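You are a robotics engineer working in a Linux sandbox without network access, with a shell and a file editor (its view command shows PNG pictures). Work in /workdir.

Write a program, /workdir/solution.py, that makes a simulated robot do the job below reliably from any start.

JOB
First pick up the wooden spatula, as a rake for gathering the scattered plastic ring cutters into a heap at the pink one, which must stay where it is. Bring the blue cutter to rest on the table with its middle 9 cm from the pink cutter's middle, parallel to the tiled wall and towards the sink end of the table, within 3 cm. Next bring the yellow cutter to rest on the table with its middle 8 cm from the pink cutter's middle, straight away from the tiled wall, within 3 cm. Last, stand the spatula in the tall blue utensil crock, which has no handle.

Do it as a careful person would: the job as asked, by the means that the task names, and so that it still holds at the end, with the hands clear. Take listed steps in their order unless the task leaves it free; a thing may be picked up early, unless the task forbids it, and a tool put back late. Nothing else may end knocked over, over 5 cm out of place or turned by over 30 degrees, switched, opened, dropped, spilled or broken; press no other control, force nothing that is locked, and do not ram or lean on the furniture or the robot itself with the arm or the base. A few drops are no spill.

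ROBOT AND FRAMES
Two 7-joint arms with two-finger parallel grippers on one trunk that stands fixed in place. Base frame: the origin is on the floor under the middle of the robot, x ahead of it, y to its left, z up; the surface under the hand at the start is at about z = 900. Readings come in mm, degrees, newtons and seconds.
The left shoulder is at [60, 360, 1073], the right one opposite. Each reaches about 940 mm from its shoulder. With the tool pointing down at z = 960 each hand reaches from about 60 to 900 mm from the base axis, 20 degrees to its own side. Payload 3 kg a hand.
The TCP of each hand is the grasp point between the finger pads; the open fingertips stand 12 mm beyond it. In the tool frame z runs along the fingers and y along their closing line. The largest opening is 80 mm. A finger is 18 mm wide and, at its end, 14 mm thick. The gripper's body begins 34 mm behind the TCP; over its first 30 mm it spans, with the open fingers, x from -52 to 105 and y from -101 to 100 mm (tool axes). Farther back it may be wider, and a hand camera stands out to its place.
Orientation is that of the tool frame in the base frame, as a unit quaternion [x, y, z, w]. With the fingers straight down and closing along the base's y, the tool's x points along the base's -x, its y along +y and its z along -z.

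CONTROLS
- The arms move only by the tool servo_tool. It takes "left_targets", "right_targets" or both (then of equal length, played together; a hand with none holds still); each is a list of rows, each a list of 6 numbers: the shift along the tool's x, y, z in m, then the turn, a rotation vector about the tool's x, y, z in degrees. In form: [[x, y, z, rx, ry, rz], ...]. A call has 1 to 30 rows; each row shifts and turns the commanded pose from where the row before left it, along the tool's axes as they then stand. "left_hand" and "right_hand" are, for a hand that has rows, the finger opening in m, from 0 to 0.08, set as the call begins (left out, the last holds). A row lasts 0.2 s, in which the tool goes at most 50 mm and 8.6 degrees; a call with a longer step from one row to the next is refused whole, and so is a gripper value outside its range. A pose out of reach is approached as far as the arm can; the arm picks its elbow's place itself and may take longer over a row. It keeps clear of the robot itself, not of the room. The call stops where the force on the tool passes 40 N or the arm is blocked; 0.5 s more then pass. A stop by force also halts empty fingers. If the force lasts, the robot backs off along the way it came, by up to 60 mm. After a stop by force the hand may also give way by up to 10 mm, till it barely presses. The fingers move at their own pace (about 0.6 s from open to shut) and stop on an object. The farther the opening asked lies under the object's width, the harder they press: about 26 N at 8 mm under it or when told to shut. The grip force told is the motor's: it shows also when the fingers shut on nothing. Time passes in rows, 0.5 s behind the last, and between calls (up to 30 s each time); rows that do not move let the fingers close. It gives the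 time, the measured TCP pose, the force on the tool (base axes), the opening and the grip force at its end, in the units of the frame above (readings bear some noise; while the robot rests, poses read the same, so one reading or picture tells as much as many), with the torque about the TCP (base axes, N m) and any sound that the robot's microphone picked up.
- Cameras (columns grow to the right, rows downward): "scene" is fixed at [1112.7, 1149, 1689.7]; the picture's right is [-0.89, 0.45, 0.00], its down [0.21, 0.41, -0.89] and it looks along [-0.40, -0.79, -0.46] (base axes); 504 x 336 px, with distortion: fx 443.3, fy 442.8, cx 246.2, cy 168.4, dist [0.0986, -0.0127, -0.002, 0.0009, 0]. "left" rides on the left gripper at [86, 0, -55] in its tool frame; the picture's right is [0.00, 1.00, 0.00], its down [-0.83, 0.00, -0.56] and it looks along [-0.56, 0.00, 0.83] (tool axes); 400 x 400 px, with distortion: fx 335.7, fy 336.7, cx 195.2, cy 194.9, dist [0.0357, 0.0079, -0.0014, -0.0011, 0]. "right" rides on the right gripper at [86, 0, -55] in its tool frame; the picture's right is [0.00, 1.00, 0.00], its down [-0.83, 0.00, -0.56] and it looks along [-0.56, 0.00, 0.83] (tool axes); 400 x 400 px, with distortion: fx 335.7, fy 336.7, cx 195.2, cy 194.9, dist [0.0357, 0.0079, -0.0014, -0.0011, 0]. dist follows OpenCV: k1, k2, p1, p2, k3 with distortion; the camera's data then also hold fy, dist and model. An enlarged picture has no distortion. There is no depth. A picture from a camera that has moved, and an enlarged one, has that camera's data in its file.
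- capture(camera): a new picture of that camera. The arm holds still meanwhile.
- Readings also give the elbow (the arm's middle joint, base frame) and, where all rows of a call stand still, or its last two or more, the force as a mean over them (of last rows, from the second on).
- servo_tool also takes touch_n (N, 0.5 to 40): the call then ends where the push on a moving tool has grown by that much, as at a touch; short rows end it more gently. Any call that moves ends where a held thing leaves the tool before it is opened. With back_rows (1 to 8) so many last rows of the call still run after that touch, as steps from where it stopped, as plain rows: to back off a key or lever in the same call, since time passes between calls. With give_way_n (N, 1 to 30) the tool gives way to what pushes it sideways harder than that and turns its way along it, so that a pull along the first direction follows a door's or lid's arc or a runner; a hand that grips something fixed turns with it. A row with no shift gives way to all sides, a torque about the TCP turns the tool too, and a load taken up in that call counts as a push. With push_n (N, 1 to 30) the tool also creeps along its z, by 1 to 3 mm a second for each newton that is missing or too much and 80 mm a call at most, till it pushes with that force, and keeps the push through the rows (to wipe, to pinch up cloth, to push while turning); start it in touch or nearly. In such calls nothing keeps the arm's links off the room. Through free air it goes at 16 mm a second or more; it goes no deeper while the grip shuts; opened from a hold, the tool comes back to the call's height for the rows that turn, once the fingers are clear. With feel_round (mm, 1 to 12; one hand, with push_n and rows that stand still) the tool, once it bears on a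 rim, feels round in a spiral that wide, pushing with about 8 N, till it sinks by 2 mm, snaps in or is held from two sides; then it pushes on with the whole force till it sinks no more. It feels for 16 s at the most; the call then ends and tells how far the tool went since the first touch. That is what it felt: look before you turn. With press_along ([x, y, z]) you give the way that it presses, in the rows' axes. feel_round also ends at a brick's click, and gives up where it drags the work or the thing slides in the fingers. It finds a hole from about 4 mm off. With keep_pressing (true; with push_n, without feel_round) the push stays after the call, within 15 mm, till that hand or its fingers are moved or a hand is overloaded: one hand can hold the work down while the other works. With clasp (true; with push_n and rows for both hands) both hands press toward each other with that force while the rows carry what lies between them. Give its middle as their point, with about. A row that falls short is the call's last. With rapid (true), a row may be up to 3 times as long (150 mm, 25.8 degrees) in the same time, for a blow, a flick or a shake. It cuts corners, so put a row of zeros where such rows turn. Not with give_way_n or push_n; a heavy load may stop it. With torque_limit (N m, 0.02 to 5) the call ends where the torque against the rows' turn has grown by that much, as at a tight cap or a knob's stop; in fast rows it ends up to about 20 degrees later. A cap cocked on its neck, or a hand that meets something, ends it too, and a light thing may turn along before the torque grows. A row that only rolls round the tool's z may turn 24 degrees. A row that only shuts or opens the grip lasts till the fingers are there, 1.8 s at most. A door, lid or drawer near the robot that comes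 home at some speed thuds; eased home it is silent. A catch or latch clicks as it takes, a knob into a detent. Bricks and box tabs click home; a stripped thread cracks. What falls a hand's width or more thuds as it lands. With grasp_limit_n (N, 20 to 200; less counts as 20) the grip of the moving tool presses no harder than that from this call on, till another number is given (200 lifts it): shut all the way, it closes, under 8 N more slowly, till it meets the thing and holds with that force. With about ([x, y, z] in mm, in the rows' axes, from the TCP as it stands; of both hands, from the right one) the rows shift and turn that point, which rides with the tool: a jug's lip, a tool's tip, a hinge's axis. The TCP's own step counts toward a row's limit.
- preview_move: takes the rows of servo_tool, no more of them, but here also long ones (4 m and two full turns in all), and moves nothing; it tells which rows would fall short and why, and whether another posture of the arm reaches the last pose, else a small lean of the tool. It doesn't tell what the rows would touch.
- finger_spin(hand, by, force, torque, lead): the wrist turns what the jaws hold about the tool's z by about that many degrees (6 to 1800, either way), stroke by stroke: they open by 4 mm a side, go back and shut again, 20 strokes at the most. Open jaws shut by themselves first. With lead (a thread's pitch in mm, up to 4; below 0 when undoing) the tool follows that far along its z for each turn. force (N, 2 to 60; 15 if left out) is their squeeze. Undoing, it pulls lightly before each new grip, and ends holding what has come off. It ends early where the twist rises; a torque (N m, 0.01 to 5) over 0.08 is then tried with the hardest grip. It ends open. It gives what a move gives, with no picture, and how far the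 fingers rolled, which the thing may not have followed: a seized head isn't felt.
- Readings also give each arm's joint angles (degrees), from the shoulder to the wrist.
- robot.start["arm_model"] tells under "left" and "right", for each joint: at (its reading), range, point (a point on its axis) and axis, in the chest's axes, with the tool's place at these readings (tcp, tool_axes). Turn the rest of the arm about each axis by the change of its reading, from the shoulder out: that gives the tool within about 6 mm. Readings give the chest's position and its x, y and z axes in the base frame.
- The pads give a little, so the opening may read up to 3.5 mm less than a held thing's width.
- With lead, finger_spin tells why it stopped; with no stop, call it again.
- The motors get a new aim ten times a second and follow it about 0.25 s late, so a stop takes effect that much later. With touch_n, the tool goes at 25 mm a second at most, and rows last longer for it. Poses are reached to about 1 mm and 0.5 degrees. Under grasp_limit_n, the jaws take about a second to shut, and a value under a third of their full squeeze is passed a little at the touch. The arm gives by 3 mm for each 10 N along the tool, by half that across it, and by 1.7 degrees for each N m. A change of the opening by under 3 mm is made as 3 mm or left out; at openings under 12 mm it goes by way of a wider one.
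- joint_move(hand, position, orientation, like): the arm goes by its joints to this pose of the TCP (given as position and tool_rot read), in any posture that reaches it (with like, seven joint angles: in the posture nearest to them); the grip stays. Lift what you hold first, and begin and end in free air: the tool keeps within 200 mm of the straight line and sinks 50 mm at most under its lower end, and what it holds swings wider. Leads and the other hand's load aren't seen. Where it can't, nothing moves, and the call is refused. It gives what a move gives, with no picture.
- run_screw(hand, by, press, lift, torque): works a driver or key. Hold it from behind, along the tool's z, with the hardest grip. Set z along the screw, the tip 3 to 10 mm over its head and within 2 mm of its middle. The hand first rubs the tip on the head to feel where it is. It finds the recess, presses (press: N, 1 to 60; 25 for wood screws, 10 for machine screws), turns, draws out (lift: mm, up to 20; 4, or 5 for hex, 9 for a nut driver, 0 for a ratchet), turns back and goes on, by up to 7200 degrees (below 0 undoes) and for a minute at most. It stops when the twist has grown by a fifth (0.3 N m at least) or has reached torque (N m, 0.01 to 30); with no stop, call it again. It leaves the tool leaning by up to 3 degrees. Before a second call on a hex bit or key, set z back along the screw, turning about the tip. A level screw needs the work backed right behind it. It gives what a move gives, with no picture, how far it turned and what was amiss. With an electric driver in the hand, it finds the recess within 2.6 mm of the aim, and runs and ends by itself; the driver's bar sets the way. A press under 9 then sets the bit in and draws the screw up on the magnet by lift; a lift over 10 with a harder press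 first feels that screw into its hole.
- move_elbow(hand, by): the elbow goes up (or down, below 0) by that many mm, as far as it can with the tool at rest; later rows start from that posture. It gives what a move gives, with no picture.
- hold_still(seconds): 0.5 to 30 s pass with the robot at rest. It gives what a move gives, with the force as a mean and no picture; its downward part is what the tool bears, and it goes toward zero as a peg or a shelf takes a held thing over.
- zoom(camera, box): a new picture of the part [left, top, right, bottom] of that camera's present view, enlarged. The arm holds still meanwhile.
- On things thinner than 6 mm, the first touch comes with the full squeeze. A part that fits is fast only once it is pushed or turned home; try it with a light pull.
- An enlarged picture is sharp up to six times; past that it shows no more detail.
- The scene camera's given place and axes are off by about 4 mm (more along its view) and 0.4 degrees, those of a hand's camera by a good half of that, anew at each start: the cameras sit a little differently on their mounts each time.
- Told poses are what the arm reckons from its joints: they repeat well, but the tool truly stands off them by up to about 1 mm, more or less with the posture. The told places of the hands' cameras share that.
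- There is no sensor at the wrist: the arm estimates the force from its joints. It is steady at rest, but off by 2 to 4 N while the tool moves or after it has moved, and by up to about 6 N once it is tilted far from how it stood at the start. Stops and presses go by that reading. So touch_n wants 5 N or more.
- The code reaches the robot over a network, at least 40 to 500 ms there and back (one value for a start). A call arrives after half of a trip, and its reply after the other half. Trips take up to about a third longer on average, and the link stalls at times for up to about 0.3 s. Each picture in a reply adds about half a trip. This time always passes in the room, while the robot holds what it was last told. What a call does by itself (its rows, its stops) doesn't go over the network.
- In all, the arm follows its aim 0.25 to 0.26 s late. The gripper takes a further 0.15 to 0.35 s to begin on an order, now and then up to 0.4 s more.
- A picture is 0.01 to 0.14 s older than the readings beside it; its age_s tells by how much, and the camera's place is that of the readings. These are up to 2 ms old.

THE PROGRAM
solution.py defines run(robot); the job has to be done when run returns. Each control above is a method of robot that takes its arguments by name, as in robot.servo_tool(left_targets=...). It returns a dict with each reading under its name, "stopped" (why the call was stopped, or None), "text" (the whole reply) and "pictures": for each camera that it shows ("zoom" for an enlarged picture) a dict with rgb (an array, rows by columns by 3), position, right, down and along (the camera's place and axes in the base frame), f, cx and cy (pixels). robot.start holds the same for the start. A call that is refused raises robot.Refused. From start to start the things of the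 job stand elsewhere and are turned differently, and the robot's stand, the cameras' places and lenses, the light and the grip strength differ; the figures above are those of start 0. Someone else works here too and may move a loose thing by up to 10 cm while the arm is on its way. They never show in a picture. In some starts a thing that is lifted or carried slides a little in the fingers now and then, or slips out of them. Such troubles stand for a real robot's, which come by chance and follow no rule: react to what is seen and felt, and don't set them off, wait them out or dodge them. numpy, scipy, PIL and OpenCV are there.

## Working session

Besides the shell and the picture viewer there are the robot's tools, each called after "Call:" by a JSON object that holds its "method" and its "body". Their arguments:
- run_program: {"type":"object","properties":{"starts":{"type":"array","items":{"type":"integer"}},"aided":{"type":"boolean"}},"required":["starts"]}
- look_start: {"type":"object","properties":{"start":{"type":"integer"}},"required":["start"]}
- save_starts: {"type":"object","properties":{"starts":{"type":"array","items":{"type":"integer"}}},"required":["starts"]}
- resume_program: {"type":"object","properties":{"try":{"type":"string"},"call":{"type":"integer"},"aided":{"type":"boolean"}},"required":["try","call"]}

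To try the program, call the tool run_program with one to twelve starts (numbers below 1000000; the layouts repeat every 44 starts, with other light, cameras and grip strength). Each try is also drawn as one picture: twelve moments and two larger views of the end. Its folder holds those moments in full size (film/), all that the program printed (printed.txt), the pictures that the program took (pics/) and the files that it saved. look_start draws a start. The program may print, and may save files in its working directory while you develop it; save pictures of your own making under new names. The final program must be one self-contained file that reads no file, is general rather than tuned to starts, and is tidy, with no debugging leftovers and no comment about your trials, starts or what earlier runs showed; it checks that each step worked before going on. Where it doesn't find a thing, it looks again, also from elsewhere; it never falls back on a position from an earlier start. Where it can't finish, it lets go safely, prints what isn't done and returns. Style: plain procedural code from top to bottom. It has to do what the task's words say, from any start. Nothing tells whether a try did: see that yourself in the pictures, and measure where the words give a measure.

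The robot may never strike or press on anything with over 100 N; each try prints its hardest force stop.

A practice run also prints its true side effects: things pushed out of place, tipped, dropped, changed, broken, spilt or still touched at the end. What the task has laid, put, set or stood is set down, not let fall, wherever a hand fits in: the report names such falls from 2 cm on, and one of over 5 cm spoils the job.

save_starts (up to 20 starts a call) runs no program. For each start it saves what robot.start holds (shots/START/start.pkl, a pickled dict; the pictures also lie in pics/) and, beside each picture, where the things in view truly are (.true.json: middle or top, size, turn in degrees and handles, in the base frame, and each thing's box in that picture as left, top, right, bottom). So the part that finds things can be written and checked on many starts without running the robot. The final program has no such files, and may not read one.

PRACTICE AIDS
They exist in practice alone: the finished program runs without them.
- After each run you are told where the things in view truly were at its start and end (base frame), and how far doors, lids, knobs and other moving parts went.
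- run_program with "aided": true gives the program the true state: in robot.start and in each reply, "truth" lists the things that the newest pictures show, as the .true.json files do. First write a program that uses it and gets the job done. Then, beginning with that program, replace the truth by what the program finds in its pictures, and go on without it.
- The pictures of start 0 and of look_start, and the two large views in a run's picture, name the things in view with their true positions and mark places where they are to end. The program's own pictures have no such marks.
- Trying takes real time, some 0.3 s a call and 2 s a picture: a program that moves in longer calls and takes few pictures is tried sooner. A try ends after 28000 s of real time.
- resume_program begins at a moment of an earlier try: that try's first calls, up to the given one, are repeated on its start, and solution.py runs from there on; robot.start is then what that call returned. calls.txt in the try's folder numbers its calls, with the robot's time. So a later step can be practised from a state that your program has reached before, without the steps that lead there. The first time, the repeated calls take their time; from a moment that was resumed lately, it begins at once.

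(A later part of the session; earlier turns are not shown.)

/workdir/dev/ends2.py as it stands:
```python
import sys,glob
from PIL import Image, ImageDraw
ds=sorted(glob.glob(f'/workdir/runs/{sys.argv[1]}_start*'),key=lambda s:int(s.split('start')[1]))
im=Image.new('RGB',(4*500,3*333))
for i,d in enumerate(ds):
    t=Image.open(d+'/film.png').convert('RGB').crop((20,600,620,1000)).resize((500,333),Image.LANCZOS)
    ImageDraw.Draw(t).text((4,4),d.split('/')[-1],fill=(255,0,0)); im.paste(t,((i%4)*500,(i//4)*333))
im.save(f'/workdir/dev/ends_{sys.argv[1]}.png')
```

View /workdir/dev/ends_039.png

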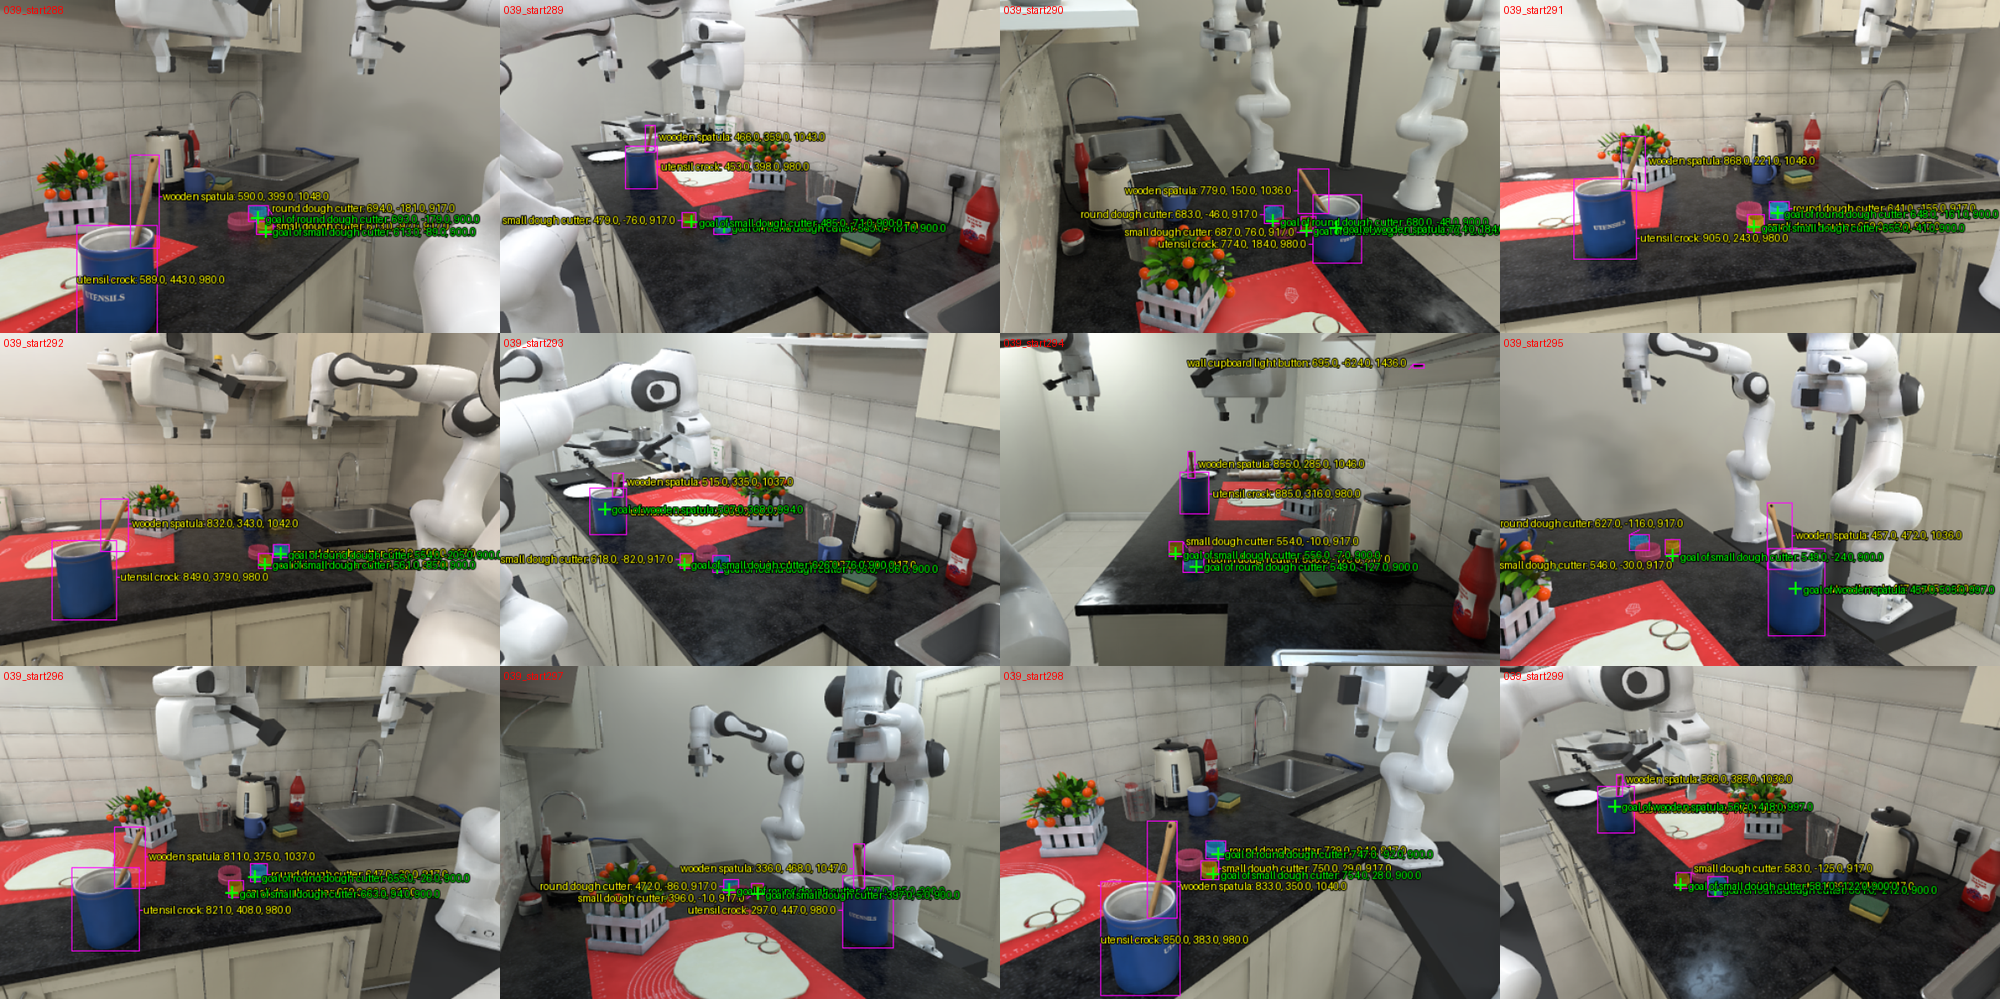

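View /workdir/dev/ends_036.png

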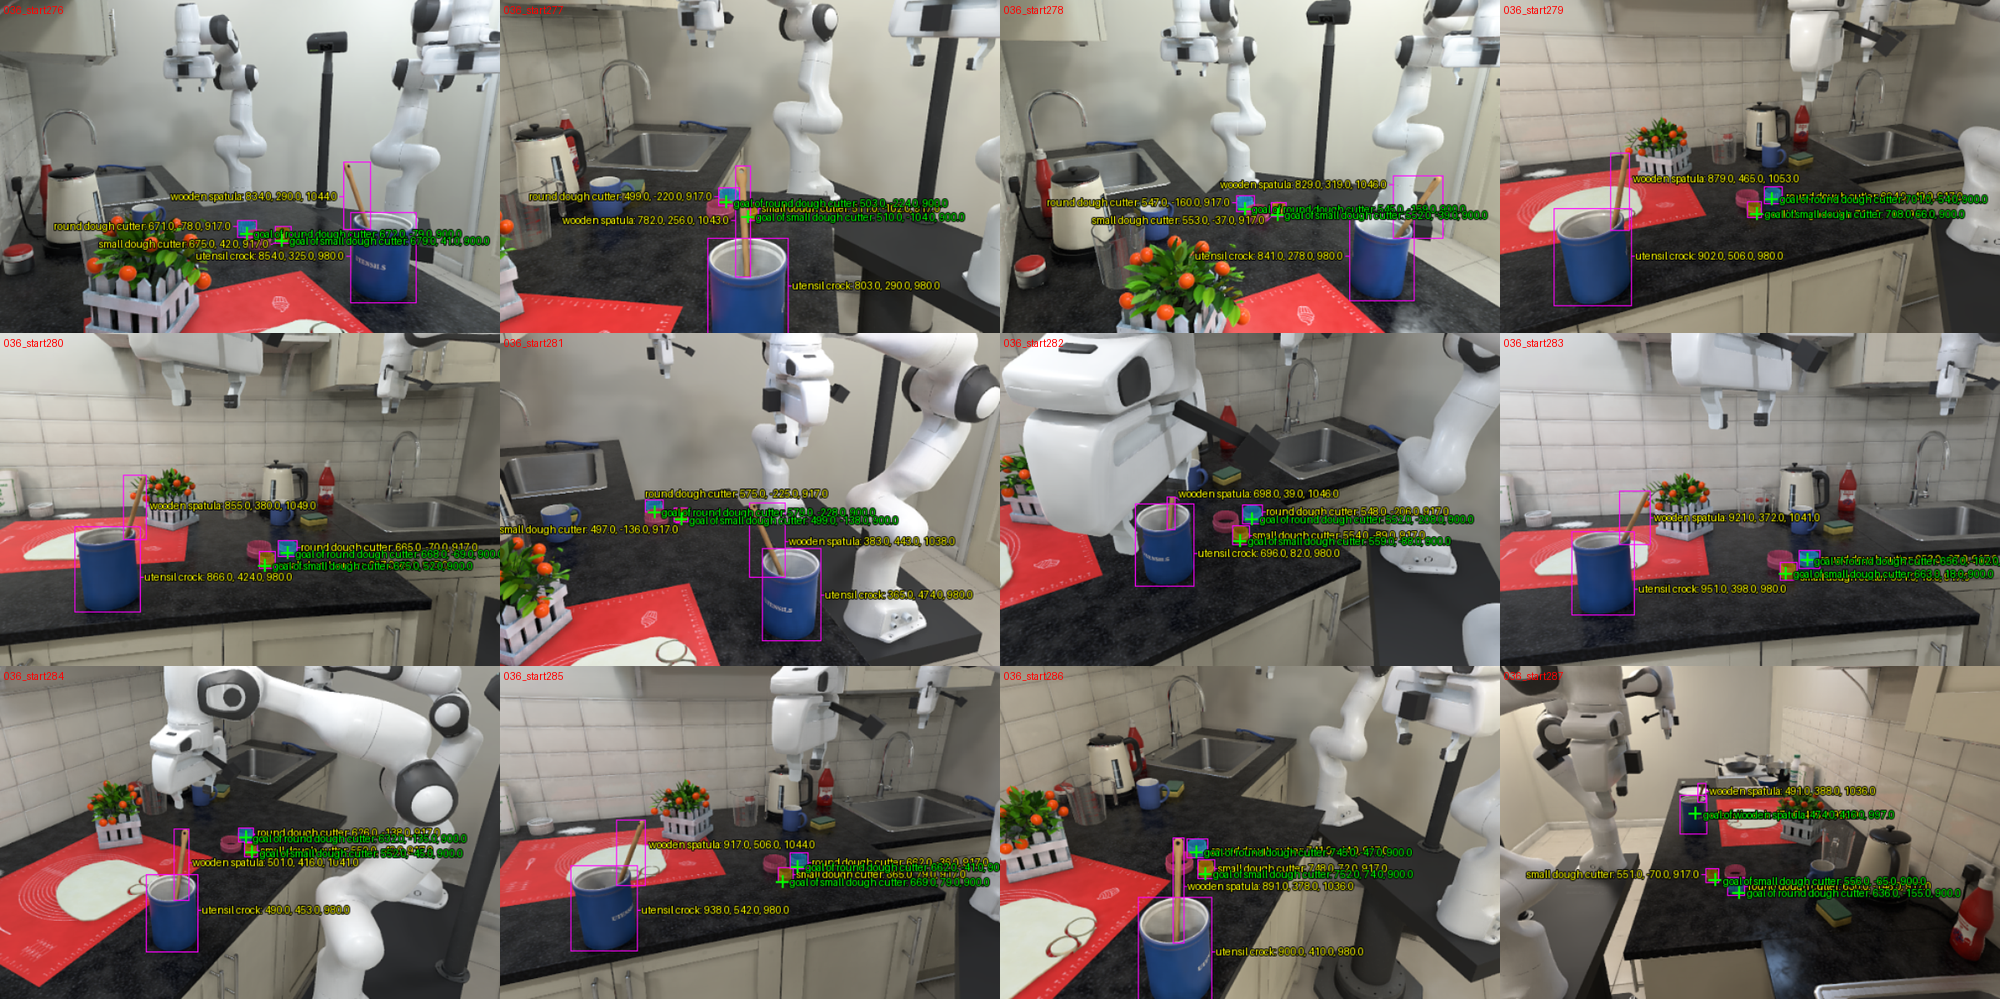

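Call:
{"method": "run_program", "body": {"starts": [300,301,302,303,304,305,306,307,325,315,316,331]}}

```text
start 300: the program ran to its end; ended at 194 s after 111 calls; force stops 0; side effects: none; picture: runs/040_start300/film.png
truly, at the start (base frame, mm): wooden spatula middle [663.0, 252.0, 906.0], turned -135.0 degrees; round dough cutter middle [440.0, -61.0, 917.0], turned -28.0 degrees; table right end top [834.0, -283.0, 900.0], turned -135.0 degrees; small dough cutter middle [613.0, -269.0, 917.0], turned 138.0 degrees; table front strip top [986.0, 499.0, 900.0], turned -135.0 degrees; utensil crock middle [885.0, 305.0, 980.0], turned -151.0 degrees
truly, at the end (base frame, mm): wooden spatula middle [856.0, 335.0, 1043.0], turned -46.0 degrees; round dough cutter middle [633.0, -62.0, 917.0], turned -24.0 degrees; table right end top [834.0, -283.0, 900.0], turned -135.0 degrees; small dough cutter middle [633.0, 54.0, 917.0], turned 133.0 degrees; table front strip top [986.0, 499.0, 900.0], turned -135.0 degrees; utensil crock middle [885.0, 305.0, 980.0], turned -151.0 degrees
truly, parts that move: kettle lid turns from 0 (shut) to 82 (open) degrees: -0 at the start, -0 to -0 on the way, -0 at the end; right table cupboard door turns from 0 (shut) to 108 (open) degrees: 0 at the start, 0 to 0 on the way, 0 at the end; kettle switch turns from 0 (shut) to 14 (open) degrees: 0 at the start, 0 to 0 on the way, 0 at the end
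Done: the pink cutter is 1 mm from its place.
Done: the blue cutter is 3 mm from its place.
Done: the yellow cutter is 5 mm from its place.
Done: the spatula stands in the crock.

start 301: the program ran to its end; ended at 212 s after 132 calls; force stops 0; side effects: none; picture: runs/040_start301/film.png
truly, at the start (base frame, mm): wooden spatula middle [431.0, 9.0, 906.0], turned -101.0 degrees; round dough cutter middle [354.0, -212.0, 917.0], turned -92.0 degrees; table right end top [890.0, -210.0, 900.0], turned -90.0 degrees; small dough cutter middle [679.0, -280.0, 917.0], turned -78.0 degrees; table front strip top [445.0, 450.0, 900.0], turned -90.0 degrees; utensil crock middle [504.0, 343.0, 980.0], turned 19.0 degrees
truly, at the end (base frame, mm): wooden spatula middle [513.0, 303.0, 1044.0], turned 105.0 degrees; round dough cutter middle [597.0, -243.0, 917.0], turned -88.0 degrees; table right end top [890.0, -210.0, 900.0], turned -90.0 degrees; small dough cutter middle [516.0, -153.0, 917.0], turned -87.0 degrees; table front strip top [445.0, 450.0, 900.0], turned -90.0 degrees; utensil crock middle [504.0, 343.0, 980.0], turned 19.0 degrees
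truly, parts that move: right table cupboard door turns from 0 (shut) to 108 (open) degrees: 0 at the start, 0 to 0 on the way, 0 at the end; kettle switch turns from 0 (shut) to 14 (open) degrees: 0 at the start, 0 to 0 on the way, 0 at the end
Done: the pink cutter is 3 mm from its place.
Done: the blue cutter is 2 mm from its place.
Done: the yellow cutter is 2 mm from its place.
Done: the spatula stands in the crock.

start 302: the program ran to its end; ended at 214 s after 124 calls; force stops 0; side effects: none; picture: runs/040_start302/film.png
truly, at the start (base frame, mm): wooden spatula middle [566.0, 204.0, 906.0], turned -121.0 degrees; round dough cutter middle [474.0, 4.0, 917.0], turned -61.0 degrees; table right end top [834.0, -283.0, 900.0], turned -135.0 degrees; small dough cutter middle [511.0, -247.0, 917.0], turned -23.0 degrees; utensil crock middle [779.0, 386.0, 980.0], turned 69.0 degrees
truly, at the end (base frame, mm): wooden spatula middle [795.0, 356.0, 1036.0], turned 120.0 degrees; round dough cutter middle [646.0, -97.0, 917.0], turned -55.0 degrees; table right end top [834.0, -283.0, 900.0], turned -135.0 degrees; small dough cutter middle [654.0, 25.0, 917.0], turned -26.0 degrees; utensil crock middle [779.0, 386.0, 980.0], turned 69.0 degrees
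truly, parts that move: kettle switch turns from 0 (shut) to 14 (open) degrees: 0 at the start, 0 to 0 on the way, 0 at the end
Done: the pink cutter is 2 mm from its place.
Done: the blue cutter is 4 mm from its place.
Done: the yellow cutter is 3 mm from its place.
Done: the spatula stands in the crock.

start 303: the program ran to its end; ended at 228 s after 125 calls; force stops 0; side effects: none; picture: runs/040_start303/film.png
truly, at the start (base frame, mm): wooden spatula middle [479.0, 98.0, 906.0], turned 29.0 degrees; round dough cutter middle [378.0, -107.0, 917.0], turned -132.0 degrees; table right end top [834.0, -283.0, 900.0], turned -135.0 degrees; small dough cutter middle [535.0, -344.0, 917.0], turned -42.0 degrees; table front strip top [986.0, 499.0, 900.0], turned -135.0 degrees; utensil crock middle [816.0, 272.0, 980.0], turned 126.0 degrees; sponge middle [704.0, -449.0, 916.0]; kettle lid middle [919.0, -517.0, 1115.0], turned to -0.0 degrees (shut 0.0, open 82.0); mug middle [796.0, -350.0, 947.0], turned 165.0 degrees; large dough cutter middle [532.0, -146.0, 917.0], turned -135.0 degrees; kettle switch middle [830.0, -451.0, 938.0], turned to 0.0 degrees (shut 0.0, open 14.0)
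truly, at the end (base frame, mm): wooden spatula middle [802.0, 242.0, 1036.0], turned 61.0 degrees; round dough cutter middle [462.0, -206.0, 917.0], turned -130.0 degrees; table right end top [834.0, -283.0, 900.0], turned -135.0 degrees; small dough cutter middle [480.0, -88.0, 917.0], turned -45.0 degrees; utensil crock middle [816.0, 272.0, 980.0], turned 126.0 degrees
truly, parts that move: kettle lid turns from 0 (shut) to 82 (open) degrees: -0 at the start, -0 to -0 on the way, -0 at the end; kettle switch turns from 0 (shut) to 14 (open) degrees: 0 at the start, 0 to 0 on the way, 0 at the end
Done: the pink cutter is 3 mm from its place.
Done: the blue cutter is 8 mm from its place.
Done: the yellow cutter is 7 mm from its place.
Done: the spatula stands in the crock.

start 304: the program ran to its end; ended at 240 s after 134 calls; force stops 0; side effects: none; picture: runs/040_start304/film.png
truly, at the start (base frame, mm): wooden spatula middle [778.0, 100.0, 906.0], turned 154.0 degrees; round dough cutter middle [596.0, -26.0, 917.0], turned 146.0 degrees; table right end top [905.0, -283.0, 900.0], turned -135.0 degrees; small dough cutter middle [523.0, -258.0, 917.0], turned 151.0 degrees; utensil crock middle [880.0, 231.0, 980.0], turned 117.0 degrees; large dough cutter middle [697.0, -57.0, 917.0], turned -135.0 degrees
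truly, at the end (base frame, mm): wooden spatula middle [847.0, 212.0, 1040.0], turned 29.0 degrees; round dough cutter middle [632.0, -113.0, 917.0], turned 150.0 degrees; table right end top [905.0, -283.0, 900.0], turned -135.0 degrees; small dough cutter middle [637.0, -2.0, 917.0], turned 147.0 degrees; table front strip top [1057.0, 499.0, 900.0], turned -135.0 degrees; utensil crock middle [880.0, 231.0, 980.0], turned 117.0 degrees
truly, parts that move: kettle lid turns from 0 (shut) to 82 (open) degrees: -0 at the start, -0 to -0 on the way, -0 at the end; pan cupboard door turns from 0 (shut) to 108 (open) degrees: 0 at the start, 0 to 0 on the way, 0 at the end
Done: the pink cutter is 2 mm from its place.
Done: the blue cutter is 8 mm from its place.
Done: the yellow cutter is 3 mm from its place.
Done: the spatula stands in the crock.

start 305: the program ran to its end; ended at 183 s after 96 calls; force stops 0; side effects: none; picture: runs/040_start305/film.png
truly, at the start (base frame, mm): wooden spatula middle [555.0, 149.0, 906.0], turned -161.0 degrees; round dough cutter middle [508.0, -77.0, 917.0], turned -135.0 degrees; table right end top [834.0, -283.0, 900.0], turned -135.0 degrees; small dough cutter middle [529.0, -236.0, 917.0], turned 142.0 degrees; utensil crock middle [914.0, 331.0, 980.0], turned -67.0 degrees
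truly, at the end (base frame, mm): wooden spatula middle [880.0, 309.0, 1042.0], turned 31.0 degrees; round dough cutter middle [604.0, -147.0, 917.0], turned -125.0 degrees; table right end top [834.0, -283.0, 900.0], turned -135.0 degrees; small dough cutter middle [609.0, -31.0, 917.0], turned 152.0 degrees; utensil crock middle [914.0, 331.0, 980.0], turned -67.0 degrees
truly, parts that move: kettle switch turns from 0 (shut) to 14 (open) degrees: 0 at the start, 0 to 0 on the way, 0 at the end; kettle lid turns from 0 (shut) to 82 (open) degrees: -0 at the start, -0 to -0 on the way, -0 at the end
Done: the pink cutter is 5 mm from its place.
Done: the blue cutter is 6 mm from its place.
Done: the yellow cutter is 1 mm from its place.
Done: the spatula stands in the crock.

start 306: the program ran to its end; ended at 189 s after 109 calls; force stops 0; side effects: none; picture: runs/040_start306/film.png
truly, at the start (base frame, mm): wooden spatula middle [610.0, 248.0, 906.0], turned -148.0 degrees; round dough cutter middle [441.0, 78.0, 917.0], turned -120.0 degrees; table right end top [834.0, -283.0, 900.0], turned -135.0 degrees; small dough cutter middle [607.0, -224.0, 917.0], turned -35.0 degrees; table front strip top [986.0, 499.0, 900.0], turned -135.0 degrees; utensil crock middle [904.0, 507.0, 980.0], turned 86.0 degrees
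truly, at the end (base frame, mm): wooden spatula middle [888.0, 476.0, 1037.0], turned 62.0 degrees; round dough cutter middle [692.0, -24.0, 917.0], turned -113.0 degrees; table right end top [834.0, -283.0, 900.0], turned -135.0 degrees; small dough cutter middle [698.0, 92.0, 917.0], turned -38.0 degrees; table front strip top [986.0, 499.0, 900.0], turned -135.0 degrees; utensil crock middle [904.0, 507.0, 980.0], turned 86.0 degrees
truly, parts that move: kettle switch turns from 0 (shut) to 14 (open) degrees: 0 at the start, 0 to 0 on the way, 0 at the end; right table cupboard door turns from 0 (shut) to 108 (open) degrees: 0 at the start, 0 to 0 on the way, 0 at the end; kettle lid turns from 0 (shut) to 82 (open) degrees: -0 at the start, -0 to -0 on the way, -0 at the end
Done: the pink cutter is 1 mm from its place.
Done: the blue cutter is 6 mm from its place.
Done: the yellow cutter is 6 mm from its place.
Done: the spatula stands in the crock.

start 307: the program ran to its end; ended at 192 s after 108 calls; force stops 0; side effects: none; picture: runs/040_start307/film.png
truly, at the start (base frame, mm): wooden spatula middle [727.0, 249.0, 906.0], turned -71.0 degrees; round dough cutter middle [517.0, 146.0, 917.0], turned 25.0 degrees; table right end top [870.0, -247.0, 900.0], turned -135.0 degrees; small dough cutter middle [609.0, -146.0, 917.0], turned 132.0 degrees; table front strip top [1022.0, 534.0, 900.0], turned -135.0 degrees; utensil crock middle [955.0, 422.0, 980.0], turned 68.0 degrees
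truly, at the end (base frame, mm): wooden spatula middle [927.0, 392.0, 1044.0], turned 46.0 degrees; round dough cutter middle [731.0, -38.0, 917.0], turned 32.0 degrees; table right end top [870.0, -247.0, 900.0], turned -135.0 degrees; small dough cutter middle [736.0, 87.0, 917.0], turned 143.0 degrees; table front strip top [1022.0, 534.0, 900.0], turned -135.0 degrees; utensil crock middle [955.0, 422.0, 980.0], turned 68.0 degrees
truly, parts that move: right table cupboard door turns from 0 (shut) to 108 (open) degrees: 0 at the start, 0 to 0 on the way, 0 at the end; kettle lid turns from 0 (shut) to 82 (open) degrees: -0 at the start, -0 to -0 on the way, -0 at the end
Done: the pink cutter is 4 mm from its place.
Done: the blue cutter is 3 mm from its place.
Done: the yellow cutter is 2 mm from its place.
Done: the spatula stands in the crock.

start 325: the program ran to its end; ended at 192 s after 121 calls; force stops 0; side effects: none; picture: runs/040_start325/film.png
truly, at the start (base frame, mm): wooden spatula middle [373.0, 106.0, 906.0], turned 62.0 degrees; round dough cutter middle [378.0, -190.0, 917.0], turned -95.0 degrees; table right end top [840.0, -60.0, 900.0], turned -90.0 degrees; small dough cutter middle [637.0, -305.0, 917.0], turned -21.0 degrees; utensil crock middle [365.0, 474.0, 980.0], turned 127.0 degrees
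truly, at the end (base frame, mm): wooden spatula middle [385.0, 446.0, 1036.0], turned 121.0 degrees; round dough cutter middle [574.0, -229.0, 917.0], turned -90.0 degrees; table right end top [840.0, -60.0, 900.0], turned -90.0 degrees; small dough cutter middle [495.0, -144.0, 917.0], turned -11.0 degrees; table front strip top [395.0, 600.0, 900.0], turned -90.0 degrees; utensil crock middle [365.0, 474.0, 980.0], turned 127.0 degrees
truly, parts that move: kettle switch turns from 0 (shut) to 14 (open) degrees: 0 at the start, 0 to 0 on the way, 0 at the end; kettle lid turns from 0 (shut) to 82 (open) degrees: -0 at the start, -0 to -0 on the way, -0 at the end; pan cupboard door turns from 0 (shut) to 108 (open) degrees: 0 at the start, 0 to 0 on the way, 0 at the end
Done: the pink cutter is 4 mm from its place.
Done: the blue cutter is 5 mm from its place.
Done: the yellow cutter is 7 mm from its place.
Done: the spatula stands in the crock.

start 315: the program ran to its end; ended at 287 s after 141 calls; force stops 0; side effects: none; picture: runs/040_start315/film.png
truly, at the start (base frame, mm): wooden spatula middle [423.0, -17.0, 906.0], turned 79.0 degrees; round dough cutter middle [395.0, -241.0, 917.0], turned 158.0 degrees; table right end top [790.0, -310.0, 900.0], turned -90.0 degrees; small dough cutter middle [522.0, -392.0, 917.0], turned -112.0 degrees; utensil crock middle [292.0, 399.0, 980.0], turned 49.0 degrees
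truly, at the end (base frame, mm): wooden spatula middle [320.0, 366.0, 1046.0], turned 135.0 degrees; round dough cutter middle [528.0, -272.0, 917.0], turned 161.0 degrees; table right end top [790.0, -310.0, 900.0], turned -90.0 degrees; small dough cutter middle [446.0, -196.0, 917.0], turned -113.0 degrees; utensil crock middle [292.0, 399.0, 980.0], turned 49.0 degrees
truly, parts that move: kettle switch turns from 0 (shut) to 14 (open) degrees: 0 at the start, 0 to 0 on the way, 0 at the end; kettle lid turns from 0 (shut) to 82 (open) degrees: -0 at the start, -0 to -0 on the way, -0 at the end
Done: the pink cutter is 2 mm from its place.
Done: the blue cutter is 12 mm from its place.
Done: the yellow cutter is 6 mm from its place.
Done: the spatula stands in the crock.

start 316: the program ran to its end; ended at 223 s after 133 calls; force stops 0; side effects: none; picture: runs/040_start316/film.png
truly, at the start (base frame, mm): wooden spatula middle [712.0, 159.0, 906.0], turned -50.0 degrees; round dough cutter middle [488.0, -4.0, 917.0], turned 27.0 degrees; table right end top [834.0, -283.0, 900.0], turned -135.0 degrees; small dough cutter middle [670.0, -290.0, 917.0], turned 132.0 degrees; table front strip top [986.0, 499.0, 900.0], turned -135.0 degrees; utensil crock middle [833.0, 294.0, 980.0], turned 22.0 degrees
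truly, at the end (base frame, mm): wooden spatula middle [810.0, 269.0, 1035.0], turned 48.0 degrees; round dough cutter middle [542.0, -119.0, 917.0], turned 35.0 degrees; table right end top [834.0, -283.0, 900.0], turned -135.0 degrees; small dough cutter middle [550.0, -9.0, 917.0], turned 143.0 degrees; table front strip top [986.0, 499.0, 900.0], turned -135.0 degrees; utensil crock middle [833.0, 294.0, 980.0], turned 22.0 degrees
truly, parts that move: kettle lid turns from 0 (shut) to 82 (open) degrees: -0 at the start, -0 to -0 on the way, -0 at the end; kettle switch turns from 0 (shut) to 14 (open) degrees: 0 at the start, 0 to 0 on the way, 0 at the end
Done: the pink cutter is 3 mm from its place.
Done: the blue cutter is 8 mm from its place.
Done: the yellow cutter is 7 mm from its place.
Done: the spatula stands in the crock.

start 331: the program ran to its end; ended at 302 s after 162 calls; force stops 0; side effects: none; picture: runs/040_start331/film.png
truly, at the start (base frame, mm): wooden spatula middle [482.0, -18.0, 906.0], turned 87.0 degrees; round dough cutter middle [345.0, -215.0, 917.0], turned 108.0 degrees; table right end top [890.0, -110.0, 900.0], turned -90.0 degrees; small dough cutter middle [596.0, -315.0, 917.0], turned -97.0 degrees; table front strip top [445.0, 550.0, 900.0], turned -90.0 degrees; utensil crock middle [474.0, 416.0, 980.0], turned 53.0 degrees
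truly, at the end (base frame, mm): wooden spatula middle [491.0, 388.0, 1036.0], turned 122.0 degrees; round dough cutter middle [630.0, -153.0, 917.0], turned 123.0 degrees; table right end top [890.0, -110.0, 900.0], turned -90.0 degrees; small dough cutter middle [552.0, -68.0, 917.0], turned -92.0 degrees; table front strip top [445.0, 550.0, 900.0], turned -90.0 degrees; utensil crock middle [474.0, 416.0, 980.0], turned 53.0 degrees
truly, parts that move: kettle lid turns from 0 (shut) to 82 (open) degrees: -0 at the start, -0 to -0 on the way, -0 at the end; kettle switch turns from 0 (shut) to 14 (open) degrees: 0 at the start, 0 to 0 on the way, 0 at the end
Done: the pink cutter is 2 mm from its place.
Done: the blue cutter is 6 mm from its place.
Done: the yellow cutter is 4 mm from its place.
Done: the spatula stands in the crock.
```

```bash
cd /workdir && python3 dev/ends2.py 040; cmp solution.py dev/final_v3.py && cmp solution.py runs/040_start331/solution.py && cmp solution.py runs/039_start288/solution.py && echo "solution.py is the tested final build"; grep -n -i -E "TRACE|truth|open\(|pickle" solution.py; grep -H -E "slipped|not come up|Stopped|Not done" runs/039_*/printed.txt runs/040_*/printed.txt
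```

```text
solution.py is the tested final build
runs/039_start295/printed.txt:The spatula has not come up with the fingers.
runs/039_start295/printed.txt:The spatula has slipped out of the fingers.
runs/039_start295/printed.txt:The spatula has slipped out of the fingers.
```

View /workdir/dev/ends_040.png

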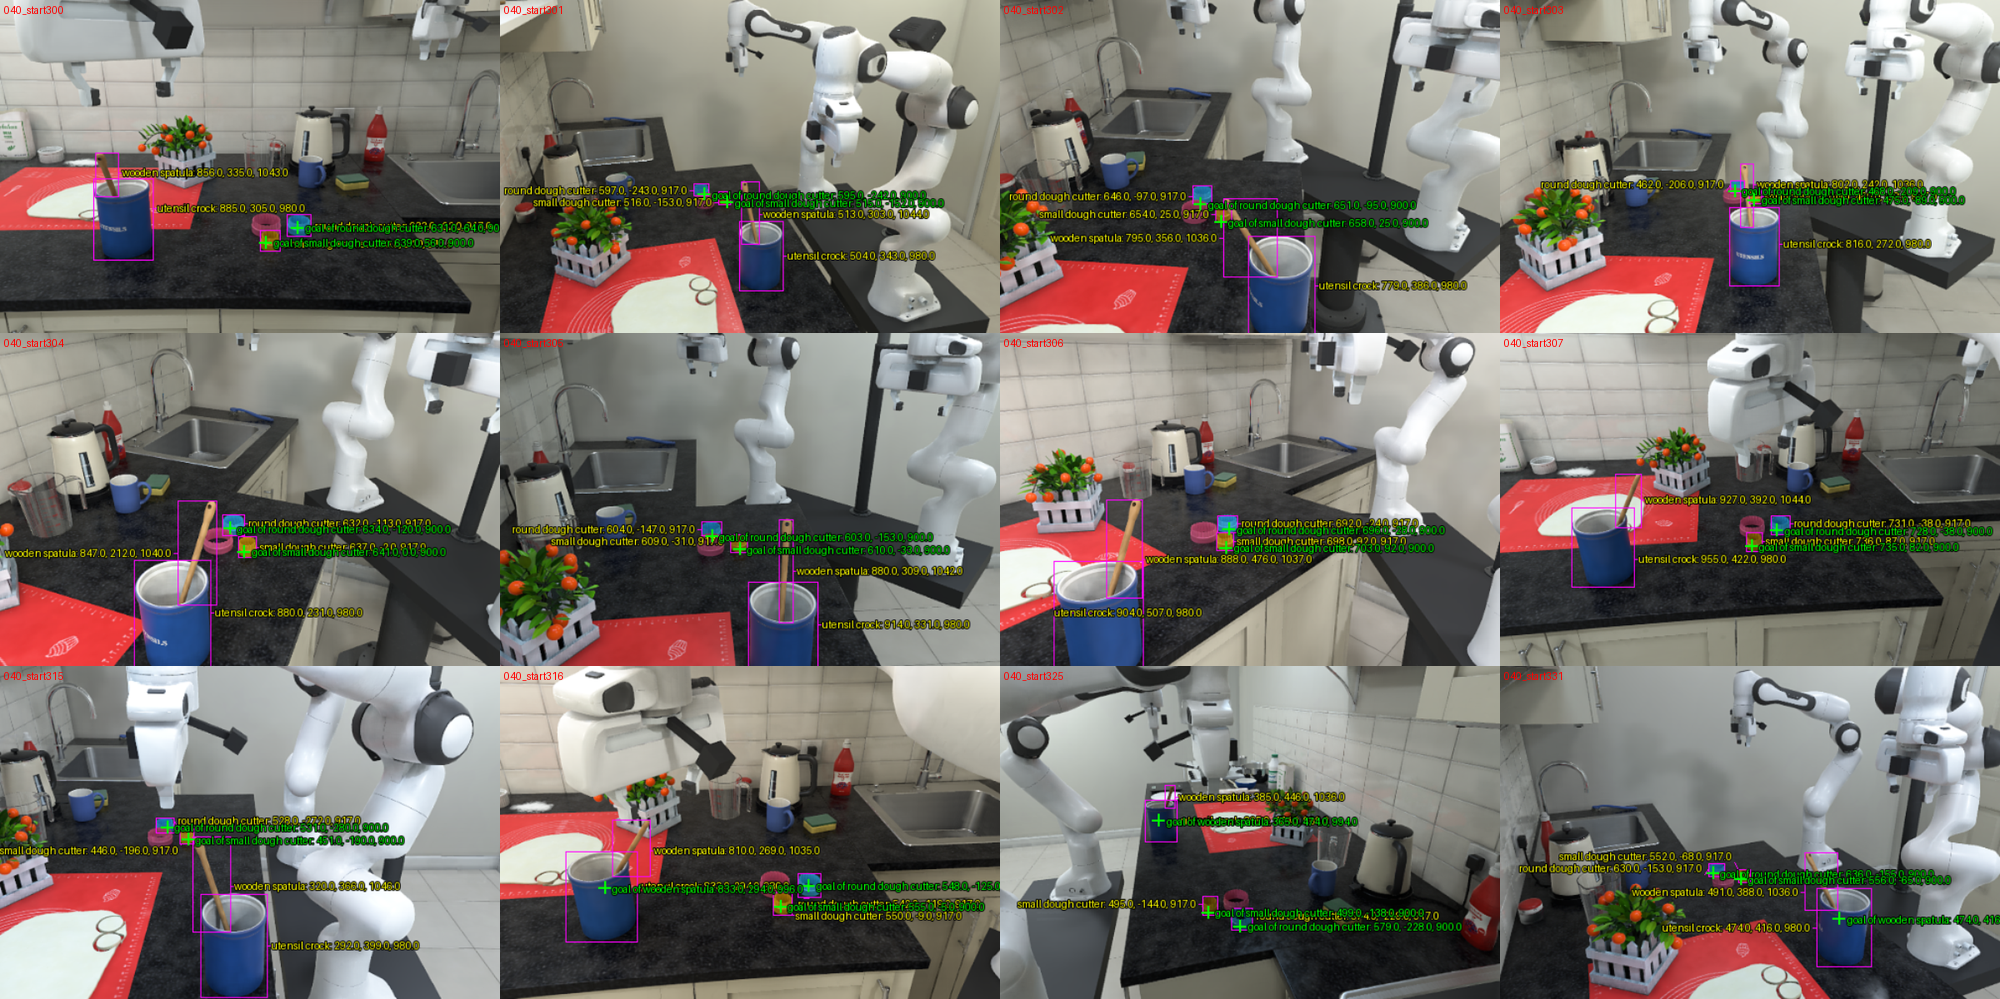

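```bash
cd /workdir && python3 dev/ends2.py 029
```

```text
(no output)
```

View /workdir/dev/ends_029.png

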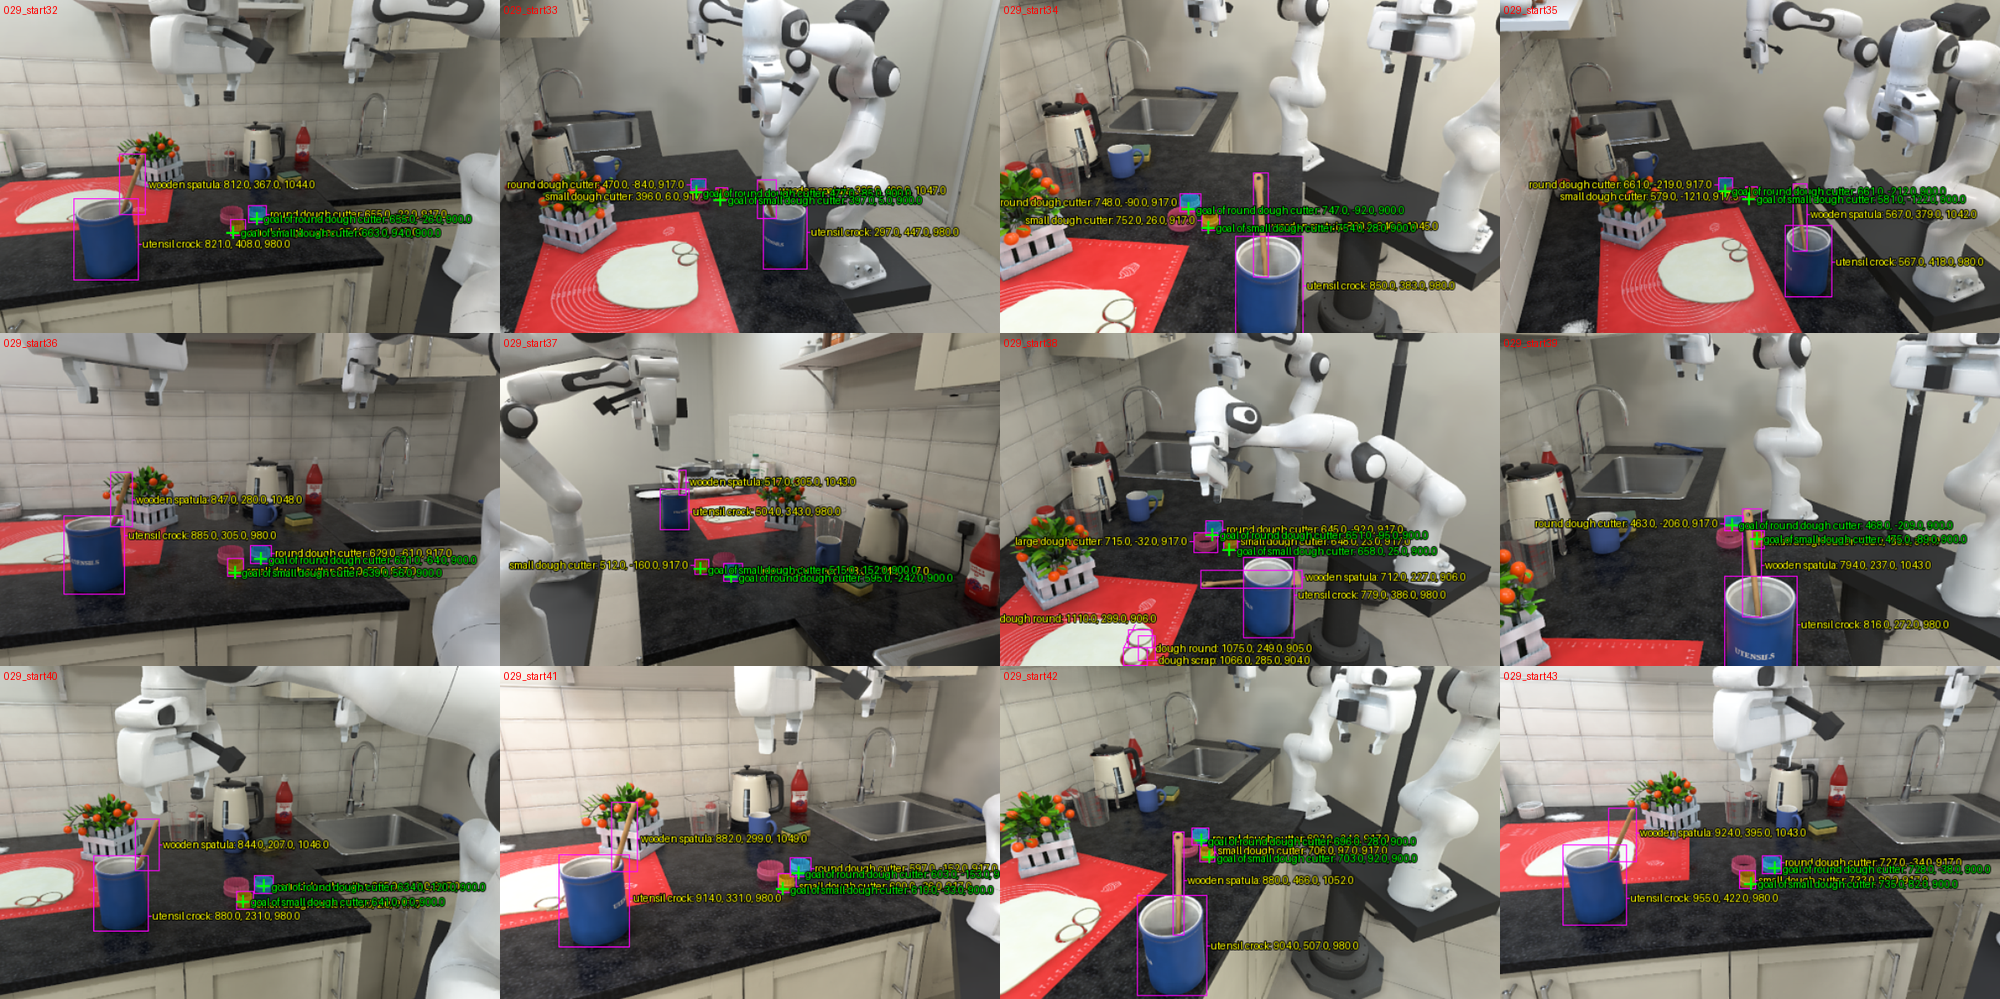

